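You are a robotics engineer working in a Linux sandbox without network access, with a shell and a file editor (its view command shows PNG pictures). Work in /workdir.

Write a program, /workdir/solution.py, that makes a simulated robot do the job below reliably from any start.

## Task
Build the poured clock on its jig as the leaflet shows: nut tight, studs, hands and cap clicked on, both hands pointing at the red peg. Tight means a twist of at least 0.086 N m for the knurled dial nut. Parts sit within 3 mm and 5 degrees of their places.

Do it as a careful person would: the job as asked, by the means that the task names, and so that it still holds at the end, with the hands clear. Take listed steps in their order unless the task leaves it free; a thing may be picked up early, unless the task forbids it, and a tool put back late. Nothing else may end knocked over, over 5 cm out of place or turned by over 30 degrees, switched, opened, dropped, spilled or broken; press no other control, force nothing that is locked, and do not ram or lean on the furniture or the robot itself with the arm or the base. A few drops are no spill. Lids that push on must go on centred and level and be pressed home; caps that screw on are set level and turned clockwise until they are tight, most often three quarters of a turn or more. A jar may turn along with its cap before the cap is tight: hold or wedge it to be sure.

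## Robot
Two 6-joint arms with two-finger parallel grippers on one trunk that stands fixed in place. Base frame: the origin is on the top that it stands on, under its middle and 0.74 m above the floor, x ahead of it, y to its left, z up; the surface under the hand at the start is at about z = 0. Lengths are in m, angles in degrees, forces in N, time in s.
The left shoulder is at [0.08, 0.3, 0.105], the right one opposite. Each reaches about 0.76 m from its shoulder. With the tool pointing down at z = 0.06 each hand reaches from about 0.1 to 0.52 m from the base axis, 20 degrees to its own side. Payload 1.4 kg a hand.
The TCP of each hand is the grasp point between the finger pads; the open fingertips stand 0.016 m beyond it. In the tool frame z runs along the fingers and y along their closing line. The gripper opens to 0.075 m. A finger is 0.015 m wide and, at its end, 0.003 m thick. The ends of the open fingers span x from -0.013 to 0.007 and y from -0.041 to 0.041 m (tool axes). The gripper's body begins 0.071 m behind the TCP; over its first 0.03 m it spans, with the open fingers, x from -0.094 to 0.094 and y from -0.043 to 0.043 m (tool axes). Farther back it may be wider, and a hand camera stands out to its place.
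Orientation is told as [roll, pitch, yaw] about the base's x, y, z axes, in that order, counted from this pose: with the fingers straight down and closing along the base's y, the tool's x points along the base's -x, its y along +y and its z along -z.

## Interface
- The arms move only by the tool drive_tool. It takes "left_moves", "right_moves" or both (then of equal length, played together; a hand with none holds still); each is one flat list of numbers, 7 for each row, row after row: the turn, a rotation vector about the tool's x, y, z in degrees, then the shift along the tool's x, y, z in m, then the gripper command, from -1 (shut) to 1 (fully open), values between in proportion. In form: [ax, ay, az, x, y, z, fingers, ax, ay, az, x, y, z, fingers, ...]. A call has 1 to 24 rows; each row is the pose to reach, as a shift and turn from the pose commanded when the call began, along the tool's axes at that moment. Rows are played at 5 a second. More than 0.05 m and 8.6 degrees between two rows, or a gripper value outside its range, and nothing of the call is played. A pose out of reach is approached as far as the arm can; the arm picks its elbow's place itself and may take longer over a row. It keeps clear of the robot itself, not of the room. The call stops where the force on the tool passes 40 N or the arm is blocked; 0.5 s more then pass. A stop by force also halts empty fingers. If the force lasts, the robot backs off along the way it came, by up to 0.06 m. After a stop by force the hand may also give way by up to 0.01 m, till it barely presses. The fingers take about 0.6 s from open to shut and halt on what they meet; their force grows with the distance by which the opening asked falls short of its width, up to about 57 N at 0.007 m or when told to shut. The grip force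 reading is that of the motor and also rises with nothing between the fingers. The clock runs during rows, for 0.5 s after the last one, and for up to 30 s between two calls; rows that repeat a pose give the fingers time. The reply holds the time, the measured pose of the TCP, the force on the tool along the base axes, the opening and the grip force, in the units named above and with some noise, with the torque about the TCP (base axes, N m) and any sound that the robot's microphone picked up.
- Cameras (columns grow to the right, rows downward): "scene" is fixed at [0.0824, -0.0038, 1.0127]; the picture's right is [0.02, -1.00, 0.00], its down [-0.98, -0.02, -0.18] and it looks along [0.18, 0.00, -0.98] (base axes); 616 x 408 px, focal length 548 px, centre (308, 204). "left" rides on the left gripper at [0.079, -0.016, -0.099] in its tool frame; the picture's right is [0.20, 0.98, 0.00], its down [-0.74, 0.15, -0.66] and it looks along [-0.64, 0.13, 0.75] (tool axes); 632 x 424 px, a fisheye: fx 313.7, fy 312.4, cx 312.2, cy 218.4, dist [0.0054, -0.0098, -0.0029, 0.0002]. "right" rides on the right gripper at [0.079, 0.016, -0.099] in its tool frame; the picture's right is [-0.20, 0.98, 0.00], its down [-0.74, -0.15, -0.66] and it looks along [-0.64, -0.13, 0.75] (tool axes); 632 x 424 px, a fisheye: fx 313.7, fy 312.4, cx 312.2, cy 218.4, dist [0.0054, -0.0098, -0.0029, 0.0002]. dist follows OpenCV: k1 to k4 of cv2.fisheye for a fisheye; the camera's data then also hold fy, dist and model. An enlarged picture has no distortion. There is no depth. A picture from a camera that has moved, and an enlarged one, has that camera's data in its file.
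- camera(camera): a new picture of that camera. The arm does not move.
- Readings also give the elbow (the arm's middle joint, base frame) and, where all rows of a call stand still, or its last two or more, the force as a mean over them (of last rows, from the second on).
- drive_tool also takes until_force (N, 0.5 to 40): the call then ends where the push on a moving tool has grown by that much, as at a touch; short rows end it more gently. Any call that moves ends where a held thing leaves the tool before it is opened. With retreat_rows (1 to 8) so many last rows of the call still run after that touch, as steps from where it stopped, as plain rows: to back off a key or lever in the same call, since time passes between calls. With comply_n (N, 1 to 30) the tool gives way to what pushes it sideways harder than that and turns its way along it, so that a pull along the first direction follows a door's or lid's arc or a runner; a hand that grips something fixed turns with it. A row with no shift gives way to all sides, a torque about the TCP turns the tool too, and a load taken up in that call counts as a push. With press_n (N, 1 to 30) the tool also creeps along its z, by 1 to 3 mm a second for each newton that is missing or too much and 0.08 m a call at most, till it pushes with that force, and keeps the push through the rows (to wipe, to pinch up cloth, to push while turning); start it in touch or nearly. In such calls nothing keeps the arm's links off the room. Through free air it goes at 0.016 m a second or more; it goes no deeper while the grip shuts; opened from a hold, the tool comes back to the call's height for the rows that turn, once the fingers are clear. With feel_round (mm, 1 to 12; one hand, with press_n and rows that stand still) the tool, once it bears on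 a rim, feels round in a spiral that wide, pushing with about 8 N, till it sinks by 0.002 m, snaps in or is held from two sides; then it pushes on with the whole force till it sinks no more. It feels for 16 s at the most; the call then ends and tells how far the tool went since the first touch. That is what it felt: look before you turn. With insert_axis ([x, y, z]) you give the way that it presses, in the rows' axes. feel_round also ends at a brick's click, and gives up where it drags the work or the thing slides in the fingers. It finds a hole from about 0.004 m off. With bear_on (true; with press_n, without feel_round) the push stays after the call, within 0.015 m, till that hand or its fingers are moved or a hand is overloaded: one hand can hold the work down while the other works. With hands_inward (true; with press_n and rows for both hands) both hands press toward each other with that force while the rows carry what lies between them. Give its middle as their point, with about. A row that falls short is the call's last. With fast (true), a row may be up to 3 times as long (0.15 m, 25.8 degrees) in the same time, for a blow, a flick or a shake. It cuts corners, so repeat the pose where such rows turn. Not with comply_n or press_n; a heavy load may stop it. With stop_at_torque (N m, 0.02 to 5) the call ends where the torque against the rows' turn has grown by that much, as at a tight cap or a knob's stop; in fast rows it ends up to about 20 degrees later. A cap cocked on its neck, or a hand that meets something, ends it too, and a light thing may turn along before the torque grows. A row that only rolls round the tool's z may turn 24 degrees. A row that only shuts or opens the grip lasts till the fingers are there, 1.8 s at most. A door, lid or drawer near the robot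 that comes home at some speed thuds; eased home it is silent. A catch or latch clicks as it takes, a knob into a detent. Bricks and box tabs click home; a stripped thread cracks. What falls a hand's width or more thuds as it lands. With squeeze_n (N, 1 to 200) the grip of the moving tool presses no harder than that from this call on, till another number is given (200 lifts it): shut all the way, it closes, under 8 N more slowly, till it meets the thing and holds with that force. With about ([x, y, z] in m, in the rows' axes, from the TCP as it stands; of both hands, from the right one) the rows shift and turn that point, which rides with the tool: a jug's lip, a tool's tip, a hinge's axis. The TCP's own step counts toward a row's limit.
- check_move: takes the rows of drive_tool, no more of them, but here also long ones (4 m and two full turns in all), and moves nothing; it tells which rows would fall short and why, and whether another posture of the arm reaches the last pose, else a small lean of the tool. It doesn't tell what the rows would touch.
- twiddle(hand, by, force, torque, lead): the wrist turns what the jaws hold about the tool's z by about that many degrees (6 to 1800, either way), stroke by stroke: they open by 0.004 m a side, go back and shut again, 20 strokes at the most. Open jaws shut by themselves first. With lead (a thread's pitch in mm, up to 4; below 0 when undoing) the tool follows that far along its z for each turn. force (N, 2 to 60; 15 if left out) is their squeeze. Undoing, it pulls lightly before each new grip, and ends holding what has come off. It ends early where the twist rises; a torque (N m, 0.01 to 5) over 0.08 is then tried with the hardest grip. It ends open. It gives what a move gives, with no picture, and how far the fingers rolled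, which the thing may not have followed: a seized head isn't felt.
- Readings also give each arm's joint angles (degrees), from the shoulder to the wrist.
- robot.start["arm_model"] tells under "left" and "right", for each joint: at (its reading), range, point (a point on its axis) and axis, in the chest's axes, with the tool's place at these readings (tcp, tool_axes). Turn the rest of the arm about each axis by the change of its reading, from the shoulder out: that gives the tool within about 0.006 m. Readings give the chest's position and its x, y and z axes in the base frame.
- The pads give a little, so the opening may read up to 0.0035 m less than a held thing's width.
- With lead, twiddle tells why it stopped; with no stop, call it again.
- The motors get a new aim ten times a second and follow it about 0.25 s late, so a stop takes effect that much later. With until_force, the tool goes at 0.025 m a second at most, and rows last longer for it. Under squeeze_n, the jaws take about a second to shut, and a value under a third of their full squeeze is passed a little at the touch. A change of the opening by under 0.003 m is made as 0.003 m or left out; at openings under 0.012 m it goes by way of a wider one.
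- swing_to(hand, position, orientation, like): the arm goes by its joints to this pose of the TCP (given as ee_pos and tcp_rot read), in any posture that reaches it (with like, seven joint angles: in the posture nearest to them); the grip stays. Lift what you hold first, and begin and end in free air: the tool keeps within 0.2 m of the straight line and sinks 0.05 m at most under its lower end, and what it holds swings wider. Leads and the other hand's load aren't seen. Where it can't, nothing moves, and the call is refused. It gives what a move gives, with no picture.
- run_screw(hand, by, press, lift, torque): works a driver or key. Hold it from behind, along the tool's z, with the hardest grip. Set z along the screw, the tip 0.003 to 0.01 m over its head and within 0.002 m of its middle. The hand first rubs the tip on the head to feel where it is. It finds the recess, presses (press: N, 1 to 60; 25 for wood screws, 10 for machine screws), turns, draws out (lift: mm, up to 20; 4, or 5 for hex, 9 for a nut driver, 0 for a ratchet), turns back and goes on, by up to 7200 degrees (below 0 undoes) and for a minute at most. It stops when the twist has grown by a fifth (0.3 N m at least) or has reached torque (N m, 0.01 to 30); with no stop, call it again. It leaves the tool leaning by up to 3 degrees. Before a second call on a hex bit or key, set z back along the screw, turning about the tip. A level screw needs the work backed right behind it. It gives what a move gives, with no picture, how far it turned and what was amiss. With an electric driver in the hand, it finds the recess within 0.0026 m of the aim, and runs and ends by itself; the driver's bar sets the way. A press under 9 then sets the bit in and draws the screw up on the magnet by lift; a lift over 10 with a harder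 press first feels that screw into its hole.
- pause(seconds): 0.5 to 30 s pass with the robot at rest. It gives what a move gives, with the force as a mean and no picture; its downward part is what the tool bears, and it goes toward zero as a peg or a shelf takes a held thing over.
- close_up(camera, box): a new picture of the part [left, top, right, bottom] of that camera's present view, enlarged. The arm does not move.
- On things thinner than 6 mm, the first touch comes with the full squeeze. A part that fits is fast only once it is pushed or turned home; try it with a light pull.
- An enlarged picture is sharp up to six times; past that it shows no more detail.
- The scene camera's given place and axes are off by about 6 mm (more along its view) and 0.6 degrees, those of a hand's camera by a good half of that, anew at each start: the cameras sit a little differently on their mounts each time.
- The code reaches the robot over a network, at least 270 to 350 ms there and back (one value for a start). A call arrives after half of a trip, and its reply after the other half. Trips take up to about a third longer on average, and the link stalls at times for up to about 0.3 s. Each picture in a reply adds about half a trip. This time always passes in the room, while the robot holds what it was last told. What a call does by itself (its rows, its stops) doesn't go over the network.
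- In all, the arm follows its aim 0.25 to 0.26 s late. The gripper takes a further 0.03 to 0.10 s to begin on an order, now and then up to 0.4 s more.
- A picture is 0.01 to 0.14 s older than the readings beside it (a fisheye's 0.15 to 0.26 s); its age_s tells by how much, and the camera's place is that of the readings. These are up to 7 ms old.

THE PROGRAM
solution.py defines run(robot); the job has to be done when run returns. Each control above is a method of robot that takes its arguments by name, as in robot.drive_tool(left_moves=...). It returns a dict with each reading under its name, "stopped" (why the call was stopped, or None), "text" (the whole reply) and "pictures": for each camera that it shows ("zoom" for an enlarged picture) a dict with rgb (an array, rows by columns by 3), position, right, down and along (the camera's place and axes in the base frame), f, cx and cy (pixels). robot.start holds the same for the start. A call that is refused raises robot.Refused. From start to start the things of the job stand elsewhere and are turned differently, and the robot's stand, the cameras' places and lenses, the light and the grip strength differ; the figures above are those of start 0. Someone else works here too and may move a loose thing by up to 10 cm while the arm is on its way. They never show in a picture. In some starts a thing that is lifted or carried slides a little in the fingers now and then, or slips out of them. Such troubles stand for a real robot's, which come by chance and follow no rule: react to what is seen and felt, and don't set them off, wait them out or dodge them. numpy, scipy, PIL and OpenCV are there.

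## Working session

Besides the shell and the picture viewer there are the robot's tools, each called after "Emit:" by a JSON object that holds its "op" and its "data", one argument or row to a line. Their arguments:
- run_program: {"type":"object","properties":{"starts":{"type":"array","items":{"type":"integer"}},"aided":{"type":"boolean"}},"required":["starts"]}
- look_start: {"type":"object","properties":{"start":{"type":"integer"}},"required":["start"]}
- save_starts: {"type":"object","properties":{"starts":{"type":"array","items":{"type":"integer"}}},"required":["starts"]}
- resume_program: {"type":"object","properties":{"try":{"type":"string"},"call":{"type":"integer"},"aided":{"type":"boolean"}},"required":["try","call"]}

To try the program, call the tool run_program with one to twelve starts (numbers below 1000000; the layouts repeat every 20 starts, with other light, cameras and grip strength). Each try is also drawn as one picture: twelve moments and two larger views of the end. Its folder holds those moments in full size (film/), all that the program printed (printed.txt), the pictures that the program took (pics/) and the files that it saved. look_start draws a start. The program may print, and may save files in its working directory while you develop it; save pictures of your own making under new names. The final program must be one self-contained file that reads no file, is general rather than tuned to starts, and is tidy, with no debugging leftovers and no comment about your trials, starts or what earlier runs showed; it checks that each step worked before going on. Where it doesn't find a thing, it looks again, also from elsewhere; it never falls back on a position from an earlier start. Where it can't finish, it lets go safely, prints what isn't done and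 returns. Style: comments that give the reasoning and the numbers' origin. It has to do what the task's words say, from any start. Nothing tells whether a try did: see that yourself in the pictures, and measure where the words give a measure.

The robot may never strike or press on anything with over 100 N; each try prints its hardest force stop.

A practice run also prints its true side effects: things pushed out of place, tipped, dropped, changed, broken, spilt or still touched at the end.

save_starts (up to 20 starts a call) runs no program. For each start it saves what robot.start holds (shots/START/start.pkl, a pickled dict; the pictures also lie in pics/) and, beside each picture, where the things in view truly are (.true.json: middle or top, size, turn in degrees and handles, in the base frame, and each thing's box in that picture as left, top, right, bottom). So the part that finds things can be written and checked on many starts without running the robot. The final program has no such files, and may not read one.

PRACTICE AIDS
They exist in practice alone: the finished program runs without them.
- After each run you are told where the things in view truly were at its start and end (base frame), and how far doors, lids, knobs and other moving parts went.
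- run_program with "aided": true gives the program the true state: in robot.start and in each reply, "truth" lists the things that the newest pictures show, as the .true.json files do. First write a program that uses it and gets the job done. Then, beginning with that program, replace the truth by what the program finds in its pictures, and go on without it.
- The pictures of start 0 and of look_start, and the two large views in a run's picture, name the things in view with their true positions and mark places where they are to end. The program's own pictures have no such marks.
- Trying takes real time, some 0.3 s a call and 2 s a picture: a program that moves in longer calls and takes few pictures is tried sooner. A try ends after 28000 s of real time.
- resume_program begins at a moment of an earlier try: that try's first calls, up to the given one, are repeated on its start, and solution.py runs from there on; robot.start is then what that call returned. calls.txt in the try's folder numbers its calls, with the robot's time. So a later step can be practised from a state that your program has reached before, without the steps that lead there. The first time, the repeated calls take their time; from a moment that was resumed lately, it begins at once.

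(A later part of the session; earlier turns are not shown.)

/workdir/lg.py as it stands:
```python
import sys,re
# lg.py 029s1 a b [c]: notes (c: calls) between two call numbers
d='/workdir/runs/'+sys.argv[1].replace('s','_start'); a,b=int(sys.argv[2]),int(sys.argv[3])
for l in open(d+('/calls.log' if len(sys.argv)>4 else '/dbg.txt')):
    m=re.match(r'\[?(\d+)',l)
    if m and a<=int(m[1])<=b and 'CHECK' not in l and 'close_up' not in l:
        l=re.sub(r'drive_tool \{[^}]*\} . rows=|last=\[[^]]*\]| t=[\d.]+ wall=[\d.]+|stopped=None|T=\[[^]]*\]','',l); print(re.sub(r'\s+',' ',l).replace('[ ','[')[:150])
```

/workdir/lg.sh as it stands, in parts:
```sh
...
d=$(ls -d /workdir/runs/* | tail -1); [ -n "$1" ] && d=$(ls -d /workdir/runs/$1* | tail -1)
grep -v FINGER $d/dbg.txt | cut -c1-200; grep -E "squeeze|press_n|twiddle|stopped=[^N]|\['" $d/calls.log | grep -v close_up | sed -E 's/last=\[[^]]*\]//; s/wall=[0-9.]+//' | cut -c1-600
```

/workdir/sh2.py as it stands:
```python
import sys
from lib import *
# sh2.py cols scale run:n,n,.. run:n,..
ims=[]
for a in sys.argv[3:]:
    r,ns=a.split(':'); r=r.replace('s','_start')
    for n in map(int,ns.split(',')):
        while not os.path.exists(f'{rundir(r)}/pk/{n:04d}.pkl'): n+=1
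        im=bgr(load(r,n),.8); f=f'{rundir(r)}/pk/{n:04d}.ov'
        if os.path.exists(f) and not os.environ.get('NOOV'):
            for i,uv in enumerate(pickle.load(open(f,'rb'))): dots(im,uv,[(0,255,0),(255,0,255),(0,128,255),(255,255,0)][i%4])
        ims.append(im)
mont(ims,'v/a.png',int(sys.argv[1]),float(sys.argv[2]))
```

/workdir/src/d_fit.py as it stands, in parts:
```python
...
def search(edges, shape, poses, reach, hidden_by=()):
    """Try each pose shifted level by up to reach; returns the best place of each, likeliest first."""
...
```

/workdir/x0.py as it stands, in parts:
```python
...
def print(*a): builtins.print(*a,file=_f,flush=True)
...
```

Emit:
{"op": "run_program", "data": {
  "starts": [33,36,30,11,15,22]
}}

```text
start 33: the program ran to its end; ended at 1423 s after 573 calls; force stops 0; side effects: none; picture: runs/037_start33/film.png
truly, at the start (base frame, m): clock jig middle [0.334, 0.001, 0.023], turned -96.0 degrees; clock movement middle [0.314, -0.172, 0.036], turned 166.0 degrees; rubber washer middle [0.306, -0.249, 0.018], turned -85.0 degrees; poured clock face middle [0.312, 0.281, 0.034], turned -53.0 degrees; knurled dial nut middle [0.274, -0.365, 0.013], turned -132.0 degrees; hour stud middle [0.278, -0.159, 0.016], turned 175.0 degrees; hour stud middle [0.241, -0.202, 0.02], turned -85.0 degrees; hour stud middle [0.27, -0.25, 0.016], turned 153.0 degrees; hour stud middle [0.229, -0.302, 0.016], turned -150.0 degrees; short hour hand middle [0.39, -0.242, 0.02], turned -85.0 degrees; long minute hand middle [0.381, -0.298, 0.02], turned -85.0 degrees; centre cap middle [0.331, -0.356, 0.014], turned 7.0 degrees; clock face board middle [0.312, 0.281, 0.016], turned -53.0 degrees; clock parts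 board middle [0.326, -0.248, 0.011], turned -85.0 degrees; purple t-shirt middle [0.568, 0.397, 0.035], its own corners (two of the hem, then the upper outer ends) [[0.649, 0.392, 0.002], [0.573, 0.374, 0.001], [0.552, 0.495, 0.001], [0.629, 0.324, 0.003]], the middle of its top edge [0.476, 0.45, 0.002], 17% lying open; pair of blue shorts middle [0.583, -0.434, 0.034], its own corners (two of the hem, then the upper outer ends) [[0.629, -0.444, 0.001], [0.62, -0.315, 0.001], [0.516, -0.316, 0.006], [0.49, -0.464, 0.002]], the middle of its top edge [0.563, -0.358, 0.001], 18% lying open
truly, at the end (base frame, m): clock jig middle [0.334, 0.001, 0.023], turned -96.0 degrees; clock movement middle [0.333, 0.002, 0.045], turned -96.0 degrees; poured clock face middle [0.333, 0.002, 0.04], turned -96.0 degrees; knurled dial nut middle [0.333, 0.002, 0.047], turned -99.0 degrees; hour stud middle [0.237, -0.16, 0.02], turned -2.0 degrees; hour stud middle [0.274, 0.008, 0.046], turned -74.0 degrees; hour stud middle [0.34, 0.062, 0.046], turned -165.0 degrees; hour stud middle [0.393, -0.004, 0.046], turned -152.0 degrees; short hour hand middle [0.389, -0.241, 0.02], turned -85.0 degrees; long minute hand middle [0.38, -0.297, 0.02], turned -85.0 degrees; centre cap middle [0.33, -0.355, 0.014], turned 7.0 degrees; clock parts board middle [0.325, -0.247, 0.011], turned -85.0 degrees; clock face board middle [0.312, 0.281, 0.016], turned -53.0 degrees; purple t-shirt middle [0.568, 0.397, 0.035], its own corners (two of the hem, then the upper outer ends) [[0.649, 0.392, 0.002], [0.573, 0.374, 0.001], [0.552, 0.495, 0.001], [0.629, 0.324, 0.003]], the middle of its top edge [0.476, 0.45, 0.002], 17% lying open; clock leaflet middle [0.593, 0.044, 0.133], turned -95.0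 degrees; pair of blue shorts middle [0.583, -0.434, 0.034], its own corners (two of the hem, then the upper outer ends) [[0.629, -0.444, 0.001], [0.62, -0.315, 0.001], [0.516, -0.316, 0.006], [0.49, -0.464, 0.002]], the middle of its top edge [0.563, -0.358, 0.001], 18% lying open
Stopped, as the right arm does not get to its place. Not done: stud 4 clicked in; hour hand clicked on, pointing at the peg; minute hand clicked on, pointing at the peg; cap clicked on, with both hands still at the peg.

start 36: the program ran to its end; ended at 1746 s after 765 calls; force stops 0; side effects: none; picture: runs/037_start36/film.png
truly, at the start (base frame, m): clock jig middle [0.262, 0.047, 0.023], turned -90.0 degrees; clock movement middle [0.328, -0.11, 0.036], turned 161.0 degrees; rubber washer middle [0.264, -0.204, 0.018], turned -92.0 degrees; poured clock face middle [0.235, 0.306, 0.034], turned -97.0 degrees; knurled dial nut middle [0.205, -0.287, 0.013], turned -92.0 degrees; hour stud middle [0.248, -0.111, 0.016], turned 135.0 degrees; hour stud middle [0.232, -0.151, 0.016], turned 82.0 degrees; hour stud middle [0.204, -0.191, 0.02], turned -92.0 degrees; hour stud middle [0.196, -0.263, 0.016], turned 179.0 degrees; short hour hand middle [0.348, -0.208, 0.02], turned -92.0 degrees; long minute hand middle [0.332, -0.262, 0.02], turned -92.0 degrees; centre cap middle [0.267, -0.278, 0.014], turned 25.0 degrees; pair of blue shorts middle [0.533, -0.384, 0.034], its own corners (two of the hem, then the upper outer ends) [[0.579, -0.394, 0.001], [0.57, -0.265, 0.001], [0.466, -0.266, 0.006], [0.44, -0.414, 0.002]], the middle of its top edge [0.513, -0.308, 0.001], 18% lying open; clock parts board middle [0.284, -0.205, 0.011], turned -92.0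 degrees; clock face board middle [0.235, 0.306, 0.016], turned -97.0 degrees; purple t-shirt middle [0.518, 0.447, 0.035], its own corners (two of the hem, then the upper outer ends) [[0.599, 0.442, 0.002], [0.523, 0.424, 0.001], [0.502, 0.545, 0.001], [0.579, 0.374, 0.003]], the middle of its top edge [0.426, 0.5, 0.002], 17% lying open
truly, at the end (base frame, m): clock jig middle [0.262, 0.047, 0.023], turned -90.0 degrees; clock movement middle [0.262, 0.047, 0.045], turned 180.0 degrees; poured clock face middle [0.261, 0.046, 0.04], turned -89.0 degrees; knurled dial nut middle [0.262, 0.047, 0.047], turned -23.0 degrees; hour stud middle [0.262, -0.014, 0.046], turned -22.0 degrees; hour stud middle [0.321, 0.047, 0.046], turned 124.0 degrees; hour stud middle [0.26, 0.106, 0.046], turned -47.0 degrees; hour stud middle [0.201, 0.046, 0.046], turned -107.0 degrees; short hour hand middle [0.281, 0.047, 0.056], turned -89.0 degrees; long minute hand middle [0.292, 0.047, 0.064], turned -89.0 degrees; centre cap middle [0.262, 0.047, 0.073], turned 86.0 degrees; clock face board middle [0.235, 0.306, 0.016], turned -97.0 degrees; clock parts board middle [0.284, -0.205, 0.011], turned -92.0 degrees; purple t-shirt middle [0.518, 0.447, 0.035], its own corners (two of the hem, then the upper outer ends) [[0.599, 0.442, 0.002], [0.523, 0.424, 0.001], [0.502, 0.545, 0.001], [0.579, 0.374, 0.003]], the middle of its top edge [0.426, 0.5, 0.002], 17% lying open; pair of blue shorts middle [0.533, -0.384, 0.034], its own corners (two of the hem, then the upper outer ends) [[0.579, -0.394, 0.001], [0.57, -0.265, 0.001], [0.466, -0.266, 0.006], [0.44, -0.414, 0.002]], the middle of its top edge [0.513, -0.308, 0.001], 18% lying open
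The clock is built.

start 30: the program ran to its end; ended at 1530 s after 659 calls; force stops 0; side effects: none; picture: runs/037_start30/film.png
truly, at the start (base frame, m): clock jig middle [0.289, 0.0, 0.023], turned -171.0 degrees; clock movement middle [0.342, -0.167, 0.036], turned -76.0 degrees; rubber washer middle [0.306, -0.264, 0.018], turned -94.0 degrees; poured clock face middle [0.314, 0.256, 0.034], turned -107.0 degrees; knurled dial nut middle [0.26, -0.346, 0.013], turned -130.0 degrees; hour stud middle [0.253, -0.165, 0.02], turned -94.0 degrees; hour stud middle [0.175, -0.192, 0.007], turned 97.0 degrees; hour stud middle [0.247, -0.249, 0.02], turned -94.0 degrees; hour stud middle [0.244, -0.291, 0.02], turned -94.0 degrees; short hour hand middle [0.391, -0.27, 0.02], turned -94.0 degrees; long minute hand middle [0.373, -0.324, 0.02], turned -94.0 degrees; centre cap middle [0.333, -0.392, 0.014], turned 82.0 degrees; clock face board middle [0.314, 0.256, 0.016], turned -107.0 degrees; clock parts board middle [0.326, -0.265, 0.011], turned -94.0 degrees; purple t-shirt middle [0.568, 0.397, 0.035], its own corners (two of the hem, then the upper outer ends) [[0.649, 0.392, 0.002], [0.573, 0.374, 0.001], [0.552, 0.495, 0.001], [0.629, 0.324, 0.003]], the middle of its top edge [0.476, 0.45, 0.002], 17% lying open; pair of blue shorts middle [0.583, -0.434, 0.034], its own corners (two of the hem, then the upper outer ends) [[0.629, -0.444, 0.001], [0.62, -0.315, 0.001], [0.516, -0.316, 0.006], [0.49, -0.464, 0.002]], the middle of its top edge [0.563, -0.358, 0.001], 18% lying open
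truly, at the end (base frame, m): clock jig middle [0.289, 0.0, 0.023], turned -171.0 degrees; clock movement middle [0.289, 0.0, 0.045], turned -81.0 degrees; poured clock face middle [0.289, 0.0, 0.04], turned -171.0 degrees; knurled dial nut middle [0.289, 0.0, 0.047], turned -80.0 degrees; hour stud middle [0.28, 0.059, 0.046], turned -62.0 degrees; hour stud middle [0.23, -0.009, 0.046], turned 129.0 degrees; hour stud middle [0.349, 0.009, 0.046], turned -47.0 degrees; hour stud middle [0.299, -0.06, 0.046], turned -35.0 degrees; short hour hand middle [0.292, -0.019, 0.056], turned -171.0 degrees; long minute hand middle [0.293, -0.03, 0.064], turned -171.0 degrees; centre cap middle [0.289, 0.0, 0.073], turned 152.0 degrees; clock parts board middle [0.326, -0.265, 0.011], turned -94.0 degrees; clock face board middle [0.314, 0.256, 0.016], turned -107.0 degrees; purple t-shirt middle [0.568, 0.397, 0.035], its own corners (two of the hem, then the upper outer ends) [[0.649, 0.392, 0.002], [0.573, 0.374, 0.001], [0.552, 0.495, 0.001], [0.629, 0.324, 0.003]], the middle of its top edge [0.476, 0.45, 0.002], 17% lying open; pair of blue shorts middle [0.583, -0.434, 0.034], its own corners (two of the hem, then the upper outer ends) [[0.629, -0.444, 0.001], [0.62, -0.315, 0.001], [0.516, -0.316, 0.006], [0.49, -0.464, 0.002]], the middle of its top edge [0.563, -0.358, 0.001], 18% lying open
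The clock is built.

start 11: the program ran to its end; ended at 1890 s after 734 calls; force stops 0; side effects: none; picture: runs/037_start11/film.png
truly, at the start (base frame, m): clock jig middle [0.312, 0.047, 0.023], turned -90.0 degrees; clock movement middle [0.373, -0.124, 0.036], turned -96.0 degrees; rubber washer middle [0.314, -0.201, 0.018], turned -96.0 degrees; poured clock face middle [0.332, 0.333, 0.034], turned -86.0 degrees; knurled dial nut middle [0.261, -0.299, 0.013], turned 21.0 degrees; hour stud middle [0.304, -0.125, 0.016], turned 174.0 degrees; hour stud middle [0.26, -0.142, 0.02], turned -96.0 degrees; hour stud middle [0.298, -0.176, 0.016], turned -88.0 degrees; hour stud middle [0.227, -0.242, 0.016], turned -8.0 degrees; short hour hand middle [0.398, -0.21, 0.02], turned -96.0 degrees; long minute hand middle [0.378, -0.263, 0.02], turned -96.0 degrees; centre cap middle [0.328, -0.326, 0.014], turned -140.0 degrees; clock face board middle [0.332, 0.333, 0.016], turned -86.0 degrees; clock parts board middle [0.334, -0.203, 0.011], turned -96.0 degrees; pair of blue shorts middle [0.583, -0.384, 0.034], its own corners (two of the hem, then the upper outer ends) [[0.629, -0.394, 0.001], [0.62, -0.265, 0.001], [0.516, -0.266, 0.006], [0.49, -0.414, 0.002]], the middle of its top edge [0.563, -0.308, 0.001], 18% lying open; purple t-shirt middle [0.568, 0.447, 0.035], its own corners (two of the hem, then the upper outer ends) [[0.649, 0.442, 0.002], [0.573, 0.424, 0.001], [0.552, 0.545, 0.001], [0.629, 0.374, 0.003]], the middle of its top edge [0.476, 0.5, 0.002], 17% lying open
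truly, at the end (base frame, m): clock jig middle [0.312, 0.047, 0.023], turned -90.0 degrees; clock movement middle [0.312, 0.047, 0.045], turned 0.0 degrees; poured clock face middle [0.311, 0.047, 0.04], turned -90.0 degrees; knurled dial nut middle [0.312, 0.047, 0.047], turned -58.0 degrees; hour stud middle [0.251, 0.047, 0.046], turned -156.0 degrees; hour stud middle [0.311, 0.107, 0.046], turned -80.0 degrees; hour stud middle [0.311, -0.013, 0.046], turned -83.0 degrees; hour stud middle [0.371, 0.047, 0.046], turned 40.0 degrees; short hour hand middle [0.331, 0.046, 0.056], turned -91.0 degrees; long minute hand middle [0.342, 0.047, 0.064], turned -90.0 degrees; centre cap middle [0.312, 0.047, 0.073], turned -82.0 degrees; clock face board middle [0.332, 0.333, 0.016], turned -86.0 degrees; clock parts board middle [0.334, -0.203, 0.011], turned -96.0 degrees; purple t-shirt middle [0.568, 0.447, 0.035], its own corners (two of the hem, then the upper outer ends) [[0.649, 0.442, 0.002], [0.573, 0.424, 0.001], [0.552, 0.545, 0.001], [0.629, 0.374, 0.003]], the middle of its top edge [0.476, 0.5, 0.002], 17% lying open; pair of blue shorts middle [0.583, -0.384, 0.034], its own corners (two of the hem, then the upper outer ends) [[0.629, -0.394, 0.001], [0.62, -0.265, 0.001], [0.516, -0.266, 0.006], [0.49, -0.414, 0.002]], the middle of its top edge [0.563, -0.308, 0.001], 18% lying open
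The clock is built.

start 15: the program ran to its end; ended at 1415 s after 605 calls; force stops 0; side effects: none; picture: runs/037_start15/film.png
truly, at the start (base frame, m): clock jig middle [0.243, -0.033, 0.023], turned -100.0 degrees; clock movement middle [0.272, -0.2, 0.036], turned -67.0 degrees; rubber washer middle [0.257, -0.303, 0.018], turned -90.0 degrees; poured clock face middle [0.281, 0.226, 0.034], turned -68.0 degrees; knurled dial nut middle [0.202, -0.388, 0.013], turned -90.0 degrees; hour stud middle [0.197, -0.208, 0.02], turned -90.0 degrees; hour stud middle [0.197, -0.25, 0.02], turned -90.0 degrees; hour stud middle [0.197, -0.292, 0.02], turned -90.0 degrees; hour stud middle [0.227, -0.351, 0.016], turned -42.0 degrees; short hour hand middle [0.341, -0.303, 0.02], turned -90.0 degrees; long minute hand middle [0.327, -0.358, 0.02], turned -90.0 degrees; centre cap middle [0.292, -0.459, 0.005], turned 160.0 degrees; purple t-shirt middle [0.518, 0.347, 0.035], its own corners (two of the hem, then the upper outer ends) [[0.599, 0.342, 0.002], [0.523, 0.324, 0.001], [0.502, 0.445, 0.001], [0.579, 0.274, 0.003]], the middle of its top edge [0.426, 0.4, 0.002], 17% lying open; clock parts board middle [0.277, -0.303, 0.011], turned -90.0 degrees; clock face board middle [0.281, 0.226, 0.016], turned -68.0 degrees; pair of blue shorts middle [0.533, -0.484, 0.034], its own corners (two of the hem, then the upper outer ends) [[0.579, -0.494, 0.001], [0.57, -0.365, 0.001], [0.466, -0.366, 0.006], [0.44, -0.514, 0.002]], the middle of its top edge [0.513, -0.408, 0.001], 18% lying open
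truly, at the end (base frame, m): clock jig middle [0.243, -0.033, 0.023], turned -100.0 degrees; clock movement middle [0.243, -0.033, 0.045], turned -11.0 degrees; poured clock face middle [0.244, -0.033, 0.04], turned -99.0 degrees; knurled dial nut middle [0.243, -0.033, 0.047], turned -1.0 degrees; hour stud middle [0.184, -0.024, 0.046], turned -46.0 degrees; hour stud middle [0.303, -0.042, 0.046], turned -29.0 degrees; hour stud middle [0.253, 0.026, 0.046], turned 2.0 degrees; hour stud middle [0.234, -0.092, 0.046], turned 33.0 degrees; short hour hand middle [0.262, -0.036, 0.056], turned -99.0 degrees; long minute hand middle [0.273, -0.038, 0.064], turned -99.0 degrees; centre cap middle [0.243, -0.033, 0.073], turned -121.0 degrees; clock parts board middle [0.277, -0.303, 0.011], turned -90.0 degrees; clock face board middle [0.281, 0.226, 0.016], turned -68.0 degrees; purple t-shirt middle [0.518, 0.347, 0.035], its own corners (two of the hem, then the upper outer ends) [[0.599, 0.342, 0.002], [0.523, 0.324, 0.001], [0.502, 0.445, 0.001], [0.579, 0.274, 0.003]], the middle of its top edge [0.426, 0.4, 0.002], 17% lying open; pair of blue shorts middle [0.533, -0.484, 0.034], its own corners (two of the hem, then the upper outer ends) [[0.579, -0.494, 0.001], [0.57, -0.365, 0.001], [0.466, -0.366, 0.006], [0.44, -0.514, 0.002]], the middle of its top edge [0.513, -0.408, 0.001], 18% lying open
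The clock is built.

start 22: the program ran to its end; ended at 1833 s after 747 calls; force stops 0; side effects: none; picture: runs/037_start22/film.png
truly, at the start (base frame, m): clock jig middle [0.327, -0.029, 0.023], turned 94.0 degrees; clock movement middle [0.357, -0.171, 0.036], turned -90.0 degrees; rubber washer middle [0.307, -0.253, 0.018], turned -90.0 degrees; poured clock face middle [0.316, 0.258, 0.034], turned -109.0 degrees; knurled dial nut middle [0.234, -0.344, 0.013], turned -153.0 degrees; hour stud middle [0.287, -0.175, 0.016], turned 162.0 degrees; hour stud middle [0.247, -0.2, 0.02], turned -90.0 degrees; hour stud middle [0.269, -0.281, 0.016], turned -32.0 degrees; hour stud middle [0.244, -0.314, 0.016], turned 6.0 degrees; short hour hand middle [0.391, -0.253, 0.02], turned -90.0 degrees; long minute hand middle [0.377, -0.308, 0.02], turned -90.0 degrees; centre cap middle [0.329, -0.409, 0.005], turned -14.0 degrees; clock parts board middle [0.327, -0.253, 0.011], turned -90.0 degrees; clock face board middle [0.316, 0.258, 0.016], turned -109.0 degrees; purple t-shirt middle [0.568, 0.397, 0.035], its own corners (two of the hem, then the upper outer ends) [[0.649, 0.392, 0.002], [0.573, 0.374, 0.001], [0.552, 0.495, 0.001], [0.629, 0.324, 0.003]], the middle of its top edge [0.476, 0.45, 0.002], 17% lying open; pair of blue shorts middle [0.583, -0.434, 0.034], its own corners (two of the hem, then the upper outer ends) [[0.629, -0.444, 0.001], [0.62, -0.315, 0.001], [0.516, -0.316, 0.006], [0.49, -0.464, 0.002]], the middle of its top edge [0.563, -0.358, 0.001], 18% lying open
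truly, at the end (base frame, m): clock jig middle [0.327, -0.028, 0.023], turned 94.0 degrees; clock movement middle [0.326, -0.028, 0.045], turned 4.0 degrees; poured clock face middle [0.326, -0.028, 0.04], turned 94.0 degrees; knurled dial nut middle [0.326, -0.028, 0.047], turned -158.0 degrees; hour stud middle [0.386, -0.024, 0.046], turned 164.0 degrees; hour stud middle [0.331, -0.088, 0.046], turned -87.0 degrees; hour stud middle [0.266, -0.032, 0.046], turned 16.0 degrees; hour stud middle [0.322, 0.032, 0.046], turned 164.0 degrees; short hour hand middle [0.307, -0.029, 0.056], turned 94.0 degrees; long minute hand middle [0.296, -0.03, 0.064], turned 94.0 degrees; centre cap middle [0.326, -0.028, 0.073], turned 36.0 degrees; clock face board middle [0.316, 0.258, 0.016], turned -109.0 degrees; clock parts board middle [0.327, -0.253, 0.011], turned -90.0 degrees; purple t-shirt middle [0.568, 0.397, 0.035], its own corners (two of the hem, then the upper outer ends) [[0.649, 0.392, 0.002], [0.573, 0.374, 0.001], [0.552, 0.495, 0.001], [0.629, 0.324, 0.003]], the middle of its top edge [0.476, 0.45, 0.002], 17% lying open; pair of blue shorts middle [0.583, -0.434, 0.034], its own corners (two of the hem, then the upper outer ends) [[0.629, -0.444, 0.001], [0.62, -0.315, 0.001], [0.516, -0.316, 0.006], [0.49, -0.464, 0.002]], the middle of its top edge [0.563, -0.358, 0.001], 18% lying open
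The clock is built.
```

```bash
cd /workdir; N=16 python3 sm.py -6 | cut -c1-140 | grep -v "^   "
```

```text
037_start11 DONE [734]
 [333] stud 6: circled nudge [-0.9 -0.5 2.2] [-3.1 -3.2 3.1]
 [433] stud 12: posture stud 0.06 0.02 [ 295.8 -171.3 14.3] 48.00 [-2.2 5.3 0.7] -47.56
 [433] stud 12: NOTE free posture 0.07 0.05 [ 308. -182.5 9.1] 57.47 -29.47
 [525] stud 12: spot stud 0.73 [ 357.4 -198.7 18.9] 180.00 [5.4 0.9 0. ]
 [527] stud 12: hold stud 0.35 [-0.1 0. 0.2] [-0.9 -0.8 0. ]
 [527] stud 12: NOTE slid stud 0.53 [-0.1 -0. 0.5] [0. 0.7 0. ]
 [564] stud 12: spot stud 0.51 [ 286.4 -286.9 16. ] 90.00 [ 3.1 -5. 0. ]
 [595] stud 12: hold stud 0.22 [0.1 0.2 0.1] [-0.2 0.4 0. ]
037_start15 DONE [605]
 [116] washer 1: spot washer 0.52 [ 259.7 -303.5 16. ] 0.00 [0.5 0.5 0. ]
 [146] face 2: miss [ 2.9 -0. 1.2]
037_start22 DONE [747]
 [404] stud 10: pressed 12.25 [-1.7 -2.3 14.7] [ 1.1 0.2 -3.2] 0
 [424] stud 10: pressed 16.00 [-2.4 -1.4 19.3] [ 2.2 1.2 -3.3] 0
 [426] stud 10: hold stud 0.34 [ 0. -0.2 0.1] [ 0.4 -0.1 -0. ]
 [426] stud 10: NOTE slid stud 0.57 [-1. -0. 0.9] [ 0.1 11.5 -0.1]
 [442] stud 10: pressed 16.00 [-10.5 -8.7 21.3] [ 2. 1.1 -4.1] 0
 [443] stud 10: LOST the stud does not go onto its seat
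 [481] stud 10: circled nudge [1.1 0.1 2.6] [-2.4 -2. 4.7]
 [484] stud 10: circled circle 1.00 [1.3 1. 2.7] [-1.8 -1. 2.6]
 [487] stud 10: circled feel_round 1.00 [1.8 1.2 2.2] [-2.3 -3.8 6.5]
 [693] cap 18: circled nudge [1.5 1. 2.5] [-1.6 -1.7 7. ]
 [696] cap 18: circled circle 1.00 [2.1 1.6 2.9] [-1.8 -2.6 4.4]
 [708] cap 18: pressed 12.25 [-0.8 -1.1 22. ] [ 2.2 -2.3 -2.6] 0
 [714] cap 18: line up 0.33 [326.7 -22.5 67.5] [-1.1 3.8 -9. ] [ 4.4 -4.8 -0.2]
 [729] cap 18: pressed 16.00 [ 0.3 -5.9 22.1] [ 2.9 -2.7 -2.8] 0
037_start30 DONE [659]
 [439] stud 12: plan stud inf
037_start33 NOT DONE [573]
 [429] stud 12: spot stud 0.49 [ 274.9 -159.8 18.9] 180.00 [-2.7 -1.4 0. ]
 [433] stud 12: spot stud 0.81 [ 278.4 -158.4 18.9] 180.00 [3.6 1. 0. ]
 [438] stud 12: set down [ 1.7 -1.7 3.4] [-0.9 -0.1 5.5]
 [448] stud 12: NOTE free posture 0.26 0.49 [ 217.2 -103.8 17.8] 156.29 92.10
 [472] stud 12: spot stud 0.57 [218. -90.5 7. ] 90.00 [-2.3 8. 0. ]
 [474] stud 12: hold stud 0.43 [-0.1 -0.1 -0.2] [-0. -0.4 0.1]
 [491] stud 12: posture stud 0.52 0.28 [ 249.1 -284.9 27.4] 180.00 [ 2.7 -1.4 14.7] 106.08
 [549] stud 12: hold stud 0.24 [-0. 0. 0.] [ 0. -0.5 0.2]
 [549] stud 12: NOTE slid stud 0.55 [-0. 0. -2.] [-0. -2.6 0.3]
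 [552] stud 12: FAILED ile "solution.py", line 1851, in mount
037_start36 DONE [765]
 [393] stud 10: posture stud 0.75 0.44 [ 196.2 -260.2 16. ] 90.00 [1.4 1.9 2.4] 210.93
 [502] stud 12: spot stud 0.49 [ 265.2 -112.9 18.9] 180.00 [17.8 -2. 0. ]
 [504] stud 12: hold stud 0.39 [-0. -0.1 -0. ] [0.1 1.8 0. ]
 [543] stud 12: spot stud 0.81 [ 259.9 -134.1 16. ] 90.00 [ 8.3 -3. 0. ]
 [563] stud 12: posture stud 0.55 0.33 [ 202. -234. 22.8] 48.00 [ 0.8 -3. 9.4] 78.14
 [597] stud 12: spot stud 0.52 [ 203.9 -235.7 18.2] 73.77 [-2.6 -0.3 0. ]
```

```bash
cd /workdir && python3 lg.py 037s33 492 556 | grep -v seen | cut -c1-130 | tail -12;  grep -E "^(55[0-3]) " runs/037_start33/calls.log | sed -E 's/drive_tool//; s/wall=[0-9.]+//' | cut -c1-290; python3 lg.py 037s22 375 426 | grep -v seen | cut -c1-130; python3 lg.py 037s22 680 747 | grep -v seen | cut -c1-130; python3 sh2.py 4 0.5 037s22:391,406,426,690,710,714,731,743
```

```text
[510] spot stud 0.60 [251.2 -285.3 23.5] 162.40 [-0.2 -0. 0. ] 
[512] hold stud 0.61 [0.1 -0.2 0.1] [-1.3 -1.2 -0.1] 
[515] set down [-0.2 -0.7 -1.4] [-1.2 -2.6 1.9] 
[525] posture stud 0.70 0.74 [275.5 -157.7 16. ] 90.00 [-2.2 1.8 0. ] 272.01 
[539] plan stud 7.79 (285,-164,27 y-33 l-28) 26.00 (232,-166,34 y45 l48) 
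[543] spot stud 0.67 [275.4 -158. 16. ] 90.00 [-0. -0.4 0. ] 
[545] miss [-0.5 0.4 0.3] 
[546] width 12.50 
[547] spot stud 0.60 [275.3 -158.3 16. ] 90.00 [0.1 -0. -0. ] 
[549] hold stud 0.24 [-0. 0. 0.] [0. -0.5 0.2] 
[549] NOTE slid stud 0.55 [-0. 0. -2.] [-0. -2.6 0.3] 
[552] FAILED ile "solution.py", line 1851, in mount 
550  {} r rows=24 last=[-13.9 -64.6 -79.   35.3 -26.8  17.3  -1. ] -> p=[ 231.1 -167.9  104.5] z=[ 29.9  28.2 -39.9] F=[0.2 1.2 1.8] T=[ 0.  0. -0.] w=12.5 gf=49.4 t=1386.2  stopped=None 
551  {} r rows=20 last=[-1.2 -2.1 -1.9 44.7  1.6 43.8 -1. ] -> p=[ 231.  -168.   104.4] z=[ 29.9  28.2 -39.9] F=[-0.3  1.2  1.7] T=[ 0.   0.1 -0. ] w=12.5 gf=50.5 t=1387.6  stopped=None 
552  {} r rows=20 last=[-1.2 -2.1 -1.9 44.6  1.5 43.8 -1. ] -> p=[ 231.  -168.   104.3] z=[ 29.9  28.2 -39.9] F=[1.3 0.9 0.9] T=[-0.1  0.1 -0.1] w=12.5 gf=50.4 t=1389.1  stopped=None 
553  {} r rows=2 last=[-0.   0.   0.  -0.2 -0.  -0.2 -1. ] -> p=[ 231.  -168.   104.3] z=[ 29.9  28.2 -39.9] F=[0.9 0.5 1.8] T=[-0.1  0.1 -0.1] w=12.5 gf=50.8 t=1390.4  stopped=None 
[378] posture stud 0.95 0.70 [287.9 -173.7 13.6] 0.00 [0.4 0.9 0. ] 217.73 
[380] plan stud 0.13 (286,-175,33 y30 l16) 26.00 (385,-27,62 y30 l16) 
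[383] spot stud 0.86 [288.1 -174.3 13.6] 0.00 [0.2 -0.6 0. ] 
[386] miss [1.1 -0.7 0.6] 
[387] width 12.50 
[388] spot stud 0.86 [289. -174.9 13.6] 0.00 [0.4 0.3 0. ] 
[390] hold stud 0.70 [0.1 -0.1 0.3] [-0. -0.9 0. ] 
[393] hold stud 0.79 [-0.2 -0. 0.1] [0.2 -0.1 0. ] 
[393] line up 0.82 [385.7 -24.6 43. ] [-0.8 1.1 -10. ] [-0.1 0. -0. ] 
[395] sink 1.00 [-0.1 -1.2 2. ] [-3.4 -2.9 3.7] 
[404] pressed 12.25 [-1.7 -2.3 14.7] [1.1 0.2 -3.2] 0 
[406] hold stud 0.47 [0.1 -0.1 0.1] [-0. -0.4 0. ] 
[406] NOTE slid stud 0.65 [-0.5 -0.2 0.7] [-0.4 8.2 -0. ] 
[406] line up 0.81 [390.3 -23.3 43. ] [1.6 0.8 -6.7] [4.4 -6.6 0.1] 
[408] hold stud 0.68 [-0. -0. 0.] [0.5 0.3 -0. ] 
[408] line up 0.87 [386.2 -24.5 43. ] [-2.3 -0.3 -7.2] [-0.2 -0.9 0.2] 
[410] hold stud 0.69 [-0.1 -0.1 0.1] [-0. 0.1 -0. ] 
[410] line up 0.84 [385.7 -24.7 43. ] [0. -0.5 -7.7] [0.2 0. -0.1] 
[412] sink 1.00 [-0.8 -0.6 2.1] [1.3 -0.5 6.1] 
[424] pressed 16.00 [-2.4 -1.4 19.3] [2.2 1.2 -3.3] 0 
[426] hold stud 0.34 [0. -0.2 0.1] [0.4 -0.1 -0. ] 
[426] NOTE slid stud 0.57 [-1. -0. 0.9] [0.1 11.5 -0.1] 
[426] line up 0.91 [386.6 -24. 43. ] [-2.5 -1.1 -11.5] [5.6 -9.7 0. ] 
[681] spot cap 0.97 [330.2 -408.7 0. ] 0.00 [-0.4 0.3 0. ] 
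[683] miss [-0.8 -0. 0.5] 
[684] width 11.00 
[685] spot cap 0.91 [330.9 -408.7 -0. ] 0.00 [0.6 -0.4 0. ] 
[687] hold cap 0.94 [-0. 0.1 -0. ] [-0.2 0.2 -0. ] 
[690] hold cap 0.90 [0. 0.1 -0. ] [-0.2 0.2 -0. ] 
[690] line up 0.66 [328.6 -27.4 67.5] [1.1 0.7 -8.3] [0.4 0.1 -0.1] 
[692] sink 1.00 [1. 0.6 2.7] [-1.7 -2.6 4.6] 
[693] circled nudge [1.5 1. 2.5] [-1.6 -1.7 7. ] 
[696] circled circle 1.00 [2.1 1.6 2.9] [-1.8 -2.6 4.4] 
[699] circled feel_round 1.00 [2.4 -2.2 -0.7] [3.2 0.7 2. ] 
[708] pressed 12.25 [-0.8 -1.1 22. ] [2.2 -2.3 -2.6] 0 
[710] hold cap 0.69 [-0.2 0.1 -0.2] [-0.2 -0.2 0. ] 
[710] line up 0.60 [326.8 -26. 67.5] [-2.4 3.6 -4.7] [1.3 0.8 0.5] 
[712] hold cap 0.71 [0. 0.2 -0. ] [-0.2 0. 0. ] 
[712] line up 0.51 [326.9 -24.7 67.5] [-1.3 4. -6.5] [1.1 0.3 0.4] 
[714] hold cap 0.68 [0. 0.2 -0. ] [-0.3 -0.1 0. ] 
[714] NOTE slid cap 0.78 [-0.7 0.3 0.4] [-0.3 6. 0. ] 
[714] line up 0.33 [326.7 -22.5 67.5] [-1.1 3.8 -9. ] [4.4 -4.8 -0.2] 
[716] sink 1.00 [2.6 -3.9 2.1] [4.7 0.3 1. ] 
[717] circled nudge [2.7 -3.8 0.3] [5.2 -2. 2.9] 
[729] pressed 16.00 [0.3 -5.9 22.1] [2.9 -2.7 -2.8] 0 
[731] hold cap 0.53 [0.3 -0. 0.2] [0. 0.7 0. ] 
[731] NOTE slid cap 0.93 [-0.4 0. 0.1] [0. 7. 0.] 
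[731] line up 0.65 [326.7 -26.7 67.5] [4.7 -10.5 -10.2] [2.5 -7.3 -0.2] 
[733] hold cap 0.89 [0. 0.1 -0. ] [0. 0.2 0. ] 
[733] line up 0.57 [326.5 -26.5 67.5] [0.7 0.3 -5.8] [0.2 -0.6 -0.1] 
[735] sink 1.00 [-0.5 -0.5 0.7] [0.7 -0.1 2.3] 
[737] pressed 3.50 [0.5 0.7 7.9] [-1.2 -0.8 0. ] 1 
[741] spot cap 0.93 [326.7 -26.4 67.5] 0.00 [0.3 0.1 0. ] 
[741] hand off by 0.00 0 
[744] dial face 0.85 [326.3 -27. 38. ] -175.76 
[744] dial hour hand 0.90 [326. -26.9 52. ] -176.52 
[744] dial minute hand 0.83 [326. -26.8 59.7] -175.46 
[747] ALL DONE 
```

View /workdir/v/a.png

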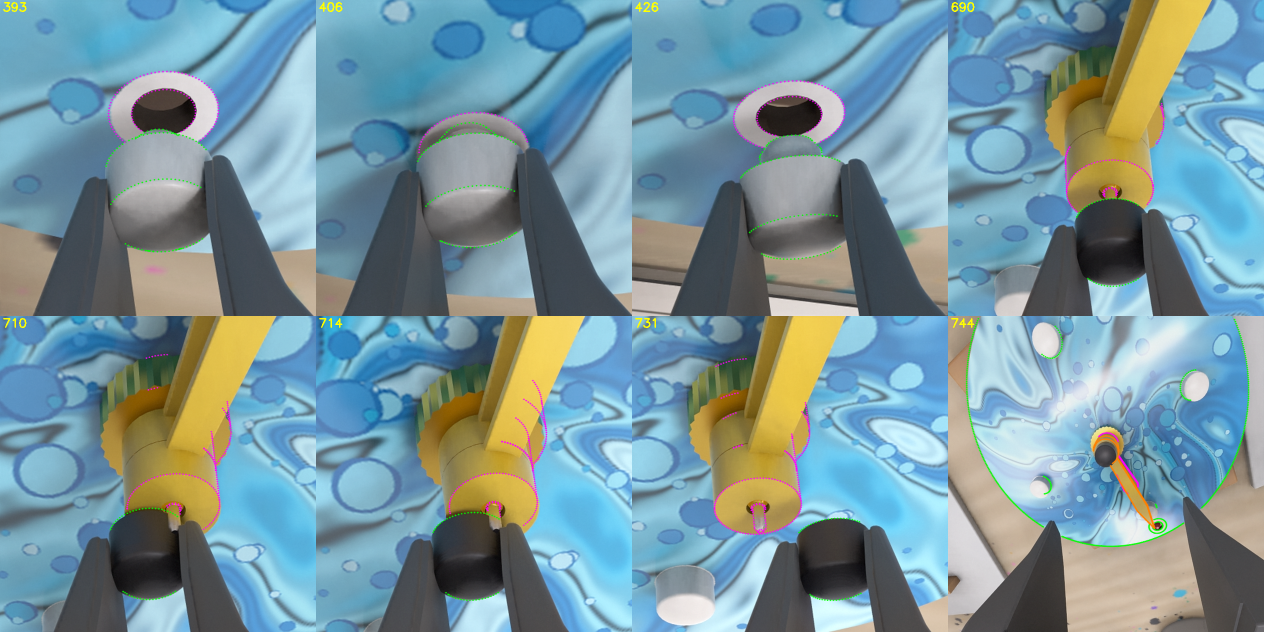

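```bash
cd /workdir && cat > t39.py <<'E'
import glob,re,os,sys,numpy as np
np.set_printoptions(precision=1,suppress=True)
rows={}
for d in sorted(x for p in sys.argv[1:] for x in glob.glob(f'runs/{p}_*')):
    L=[l for l in open(d+'/dbg.txt').read().split('\n') if l.startswith('[')]; step=''; S=[]
    for i,l in enumerate(L):
        if '=====' in l: step=l.split()[2][:4]
        if re.search(r'\] sink ',l) and step in('stud','cap','hour','minu'):
            v=[float(x) for x in re.findall(r'-?\d+\.\d*',l)]; tail=[]
            for m in L[i+1:i+9]:
                w=m.split()
                if w[1]=='circled': tail.append(w[2][0])
                elif w[1]=='pressed': tail.append('P' if w[-1]=='1' else 'X'); break
                elif w[1] in('sink','line'): break
            rows.setdefault((step,v[0]),[]).append((v[1],v[2],v[3],''.join(tail),os.path.basename(d)[9:]))
for k,r in rows.items():
    a=np.array([x[:3] for x in r]); lat=np.hypot(a[:,0],a[:,1])
    print(k,len(r),'mean',a.mean(0),'lat pct50/90',np.percentile(lat,[50,90]),'z pct',np.percentile(a[:,2],[10,50,90]))
    print('    ',' '.join(f'{x[3]}({x[4]}:{np.hypot(*x[:2]):.1f},{x[2]:.1f})' for x in r if x[3] not in('P','')))
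E
python3 t39.py 033 035 037
```

```text
('stud', 1.0) 75 mean [-0.3 -0.3  0.9] lat pct50/90 [0.6 1.1] z pct [0.3 0.7 1.8]
     cP(13:1.6,2.2) ncP(1:1.7,2.6) ncfP(1:1.1,2.8) X(14:0.7,0.6) X(14:0.7,0.3) X(14:0.7,0.5) nP(16:1.2,2.2) ncP(11:1.0,2.5) X(22:1.2,2.0) X(22:1.0,2.1) X(22:1.0,0.9) ncf(22:1.0,3.0)
('hour', 10.5) 15 mean [-0.3 -0.5 -0. ] lat pct50/90 [0.9 1.3] z pct [-0.9  0.1  0.6]
     
('hour', 1.0) 15 mean [-0.4 -0.5  3.2] lat pct50/90 [0.7 1.5] z pct [0.3 4.9 5.8]
     fP(1:1.5,5.8) fP(13:0.7,5.1) f(16:1.4,5.7) fP(9:1.6,5.3) fP(13:0.9,4.9) fP(14:0.2,5.7) fP(15:1.1,5.8) fP(36:0.7,5.2)
('minu', 9.5) 14 mean [-0.4 -0.7  0.3] lat pct50/90 [0.7 1.5] z pct [-1.1  0.1  2.4]
     f(16:1.0,2.9) f(9:1.6,2.3) f(9:2.0,2.4)
('minu', 1.0) 14 mean [-0.3 -0.4  2.1] lat pct50/90 [0.6 1.3] z pct [0.4 0.8 5.8]
     f(9:2.2,4.9) fP(14:0.9,6.1) fP(11:0.9,5.8) fP(30:0.6,5.7)
('cap', 1.0) 12 mean [ 0.1 -0.5  1. ] lat pct50/90 [0.8 1.2] z pct [0.  0.8 2.1]
     ncfX(22:1.2,2.7) nX(22:4.7,2.1)
```

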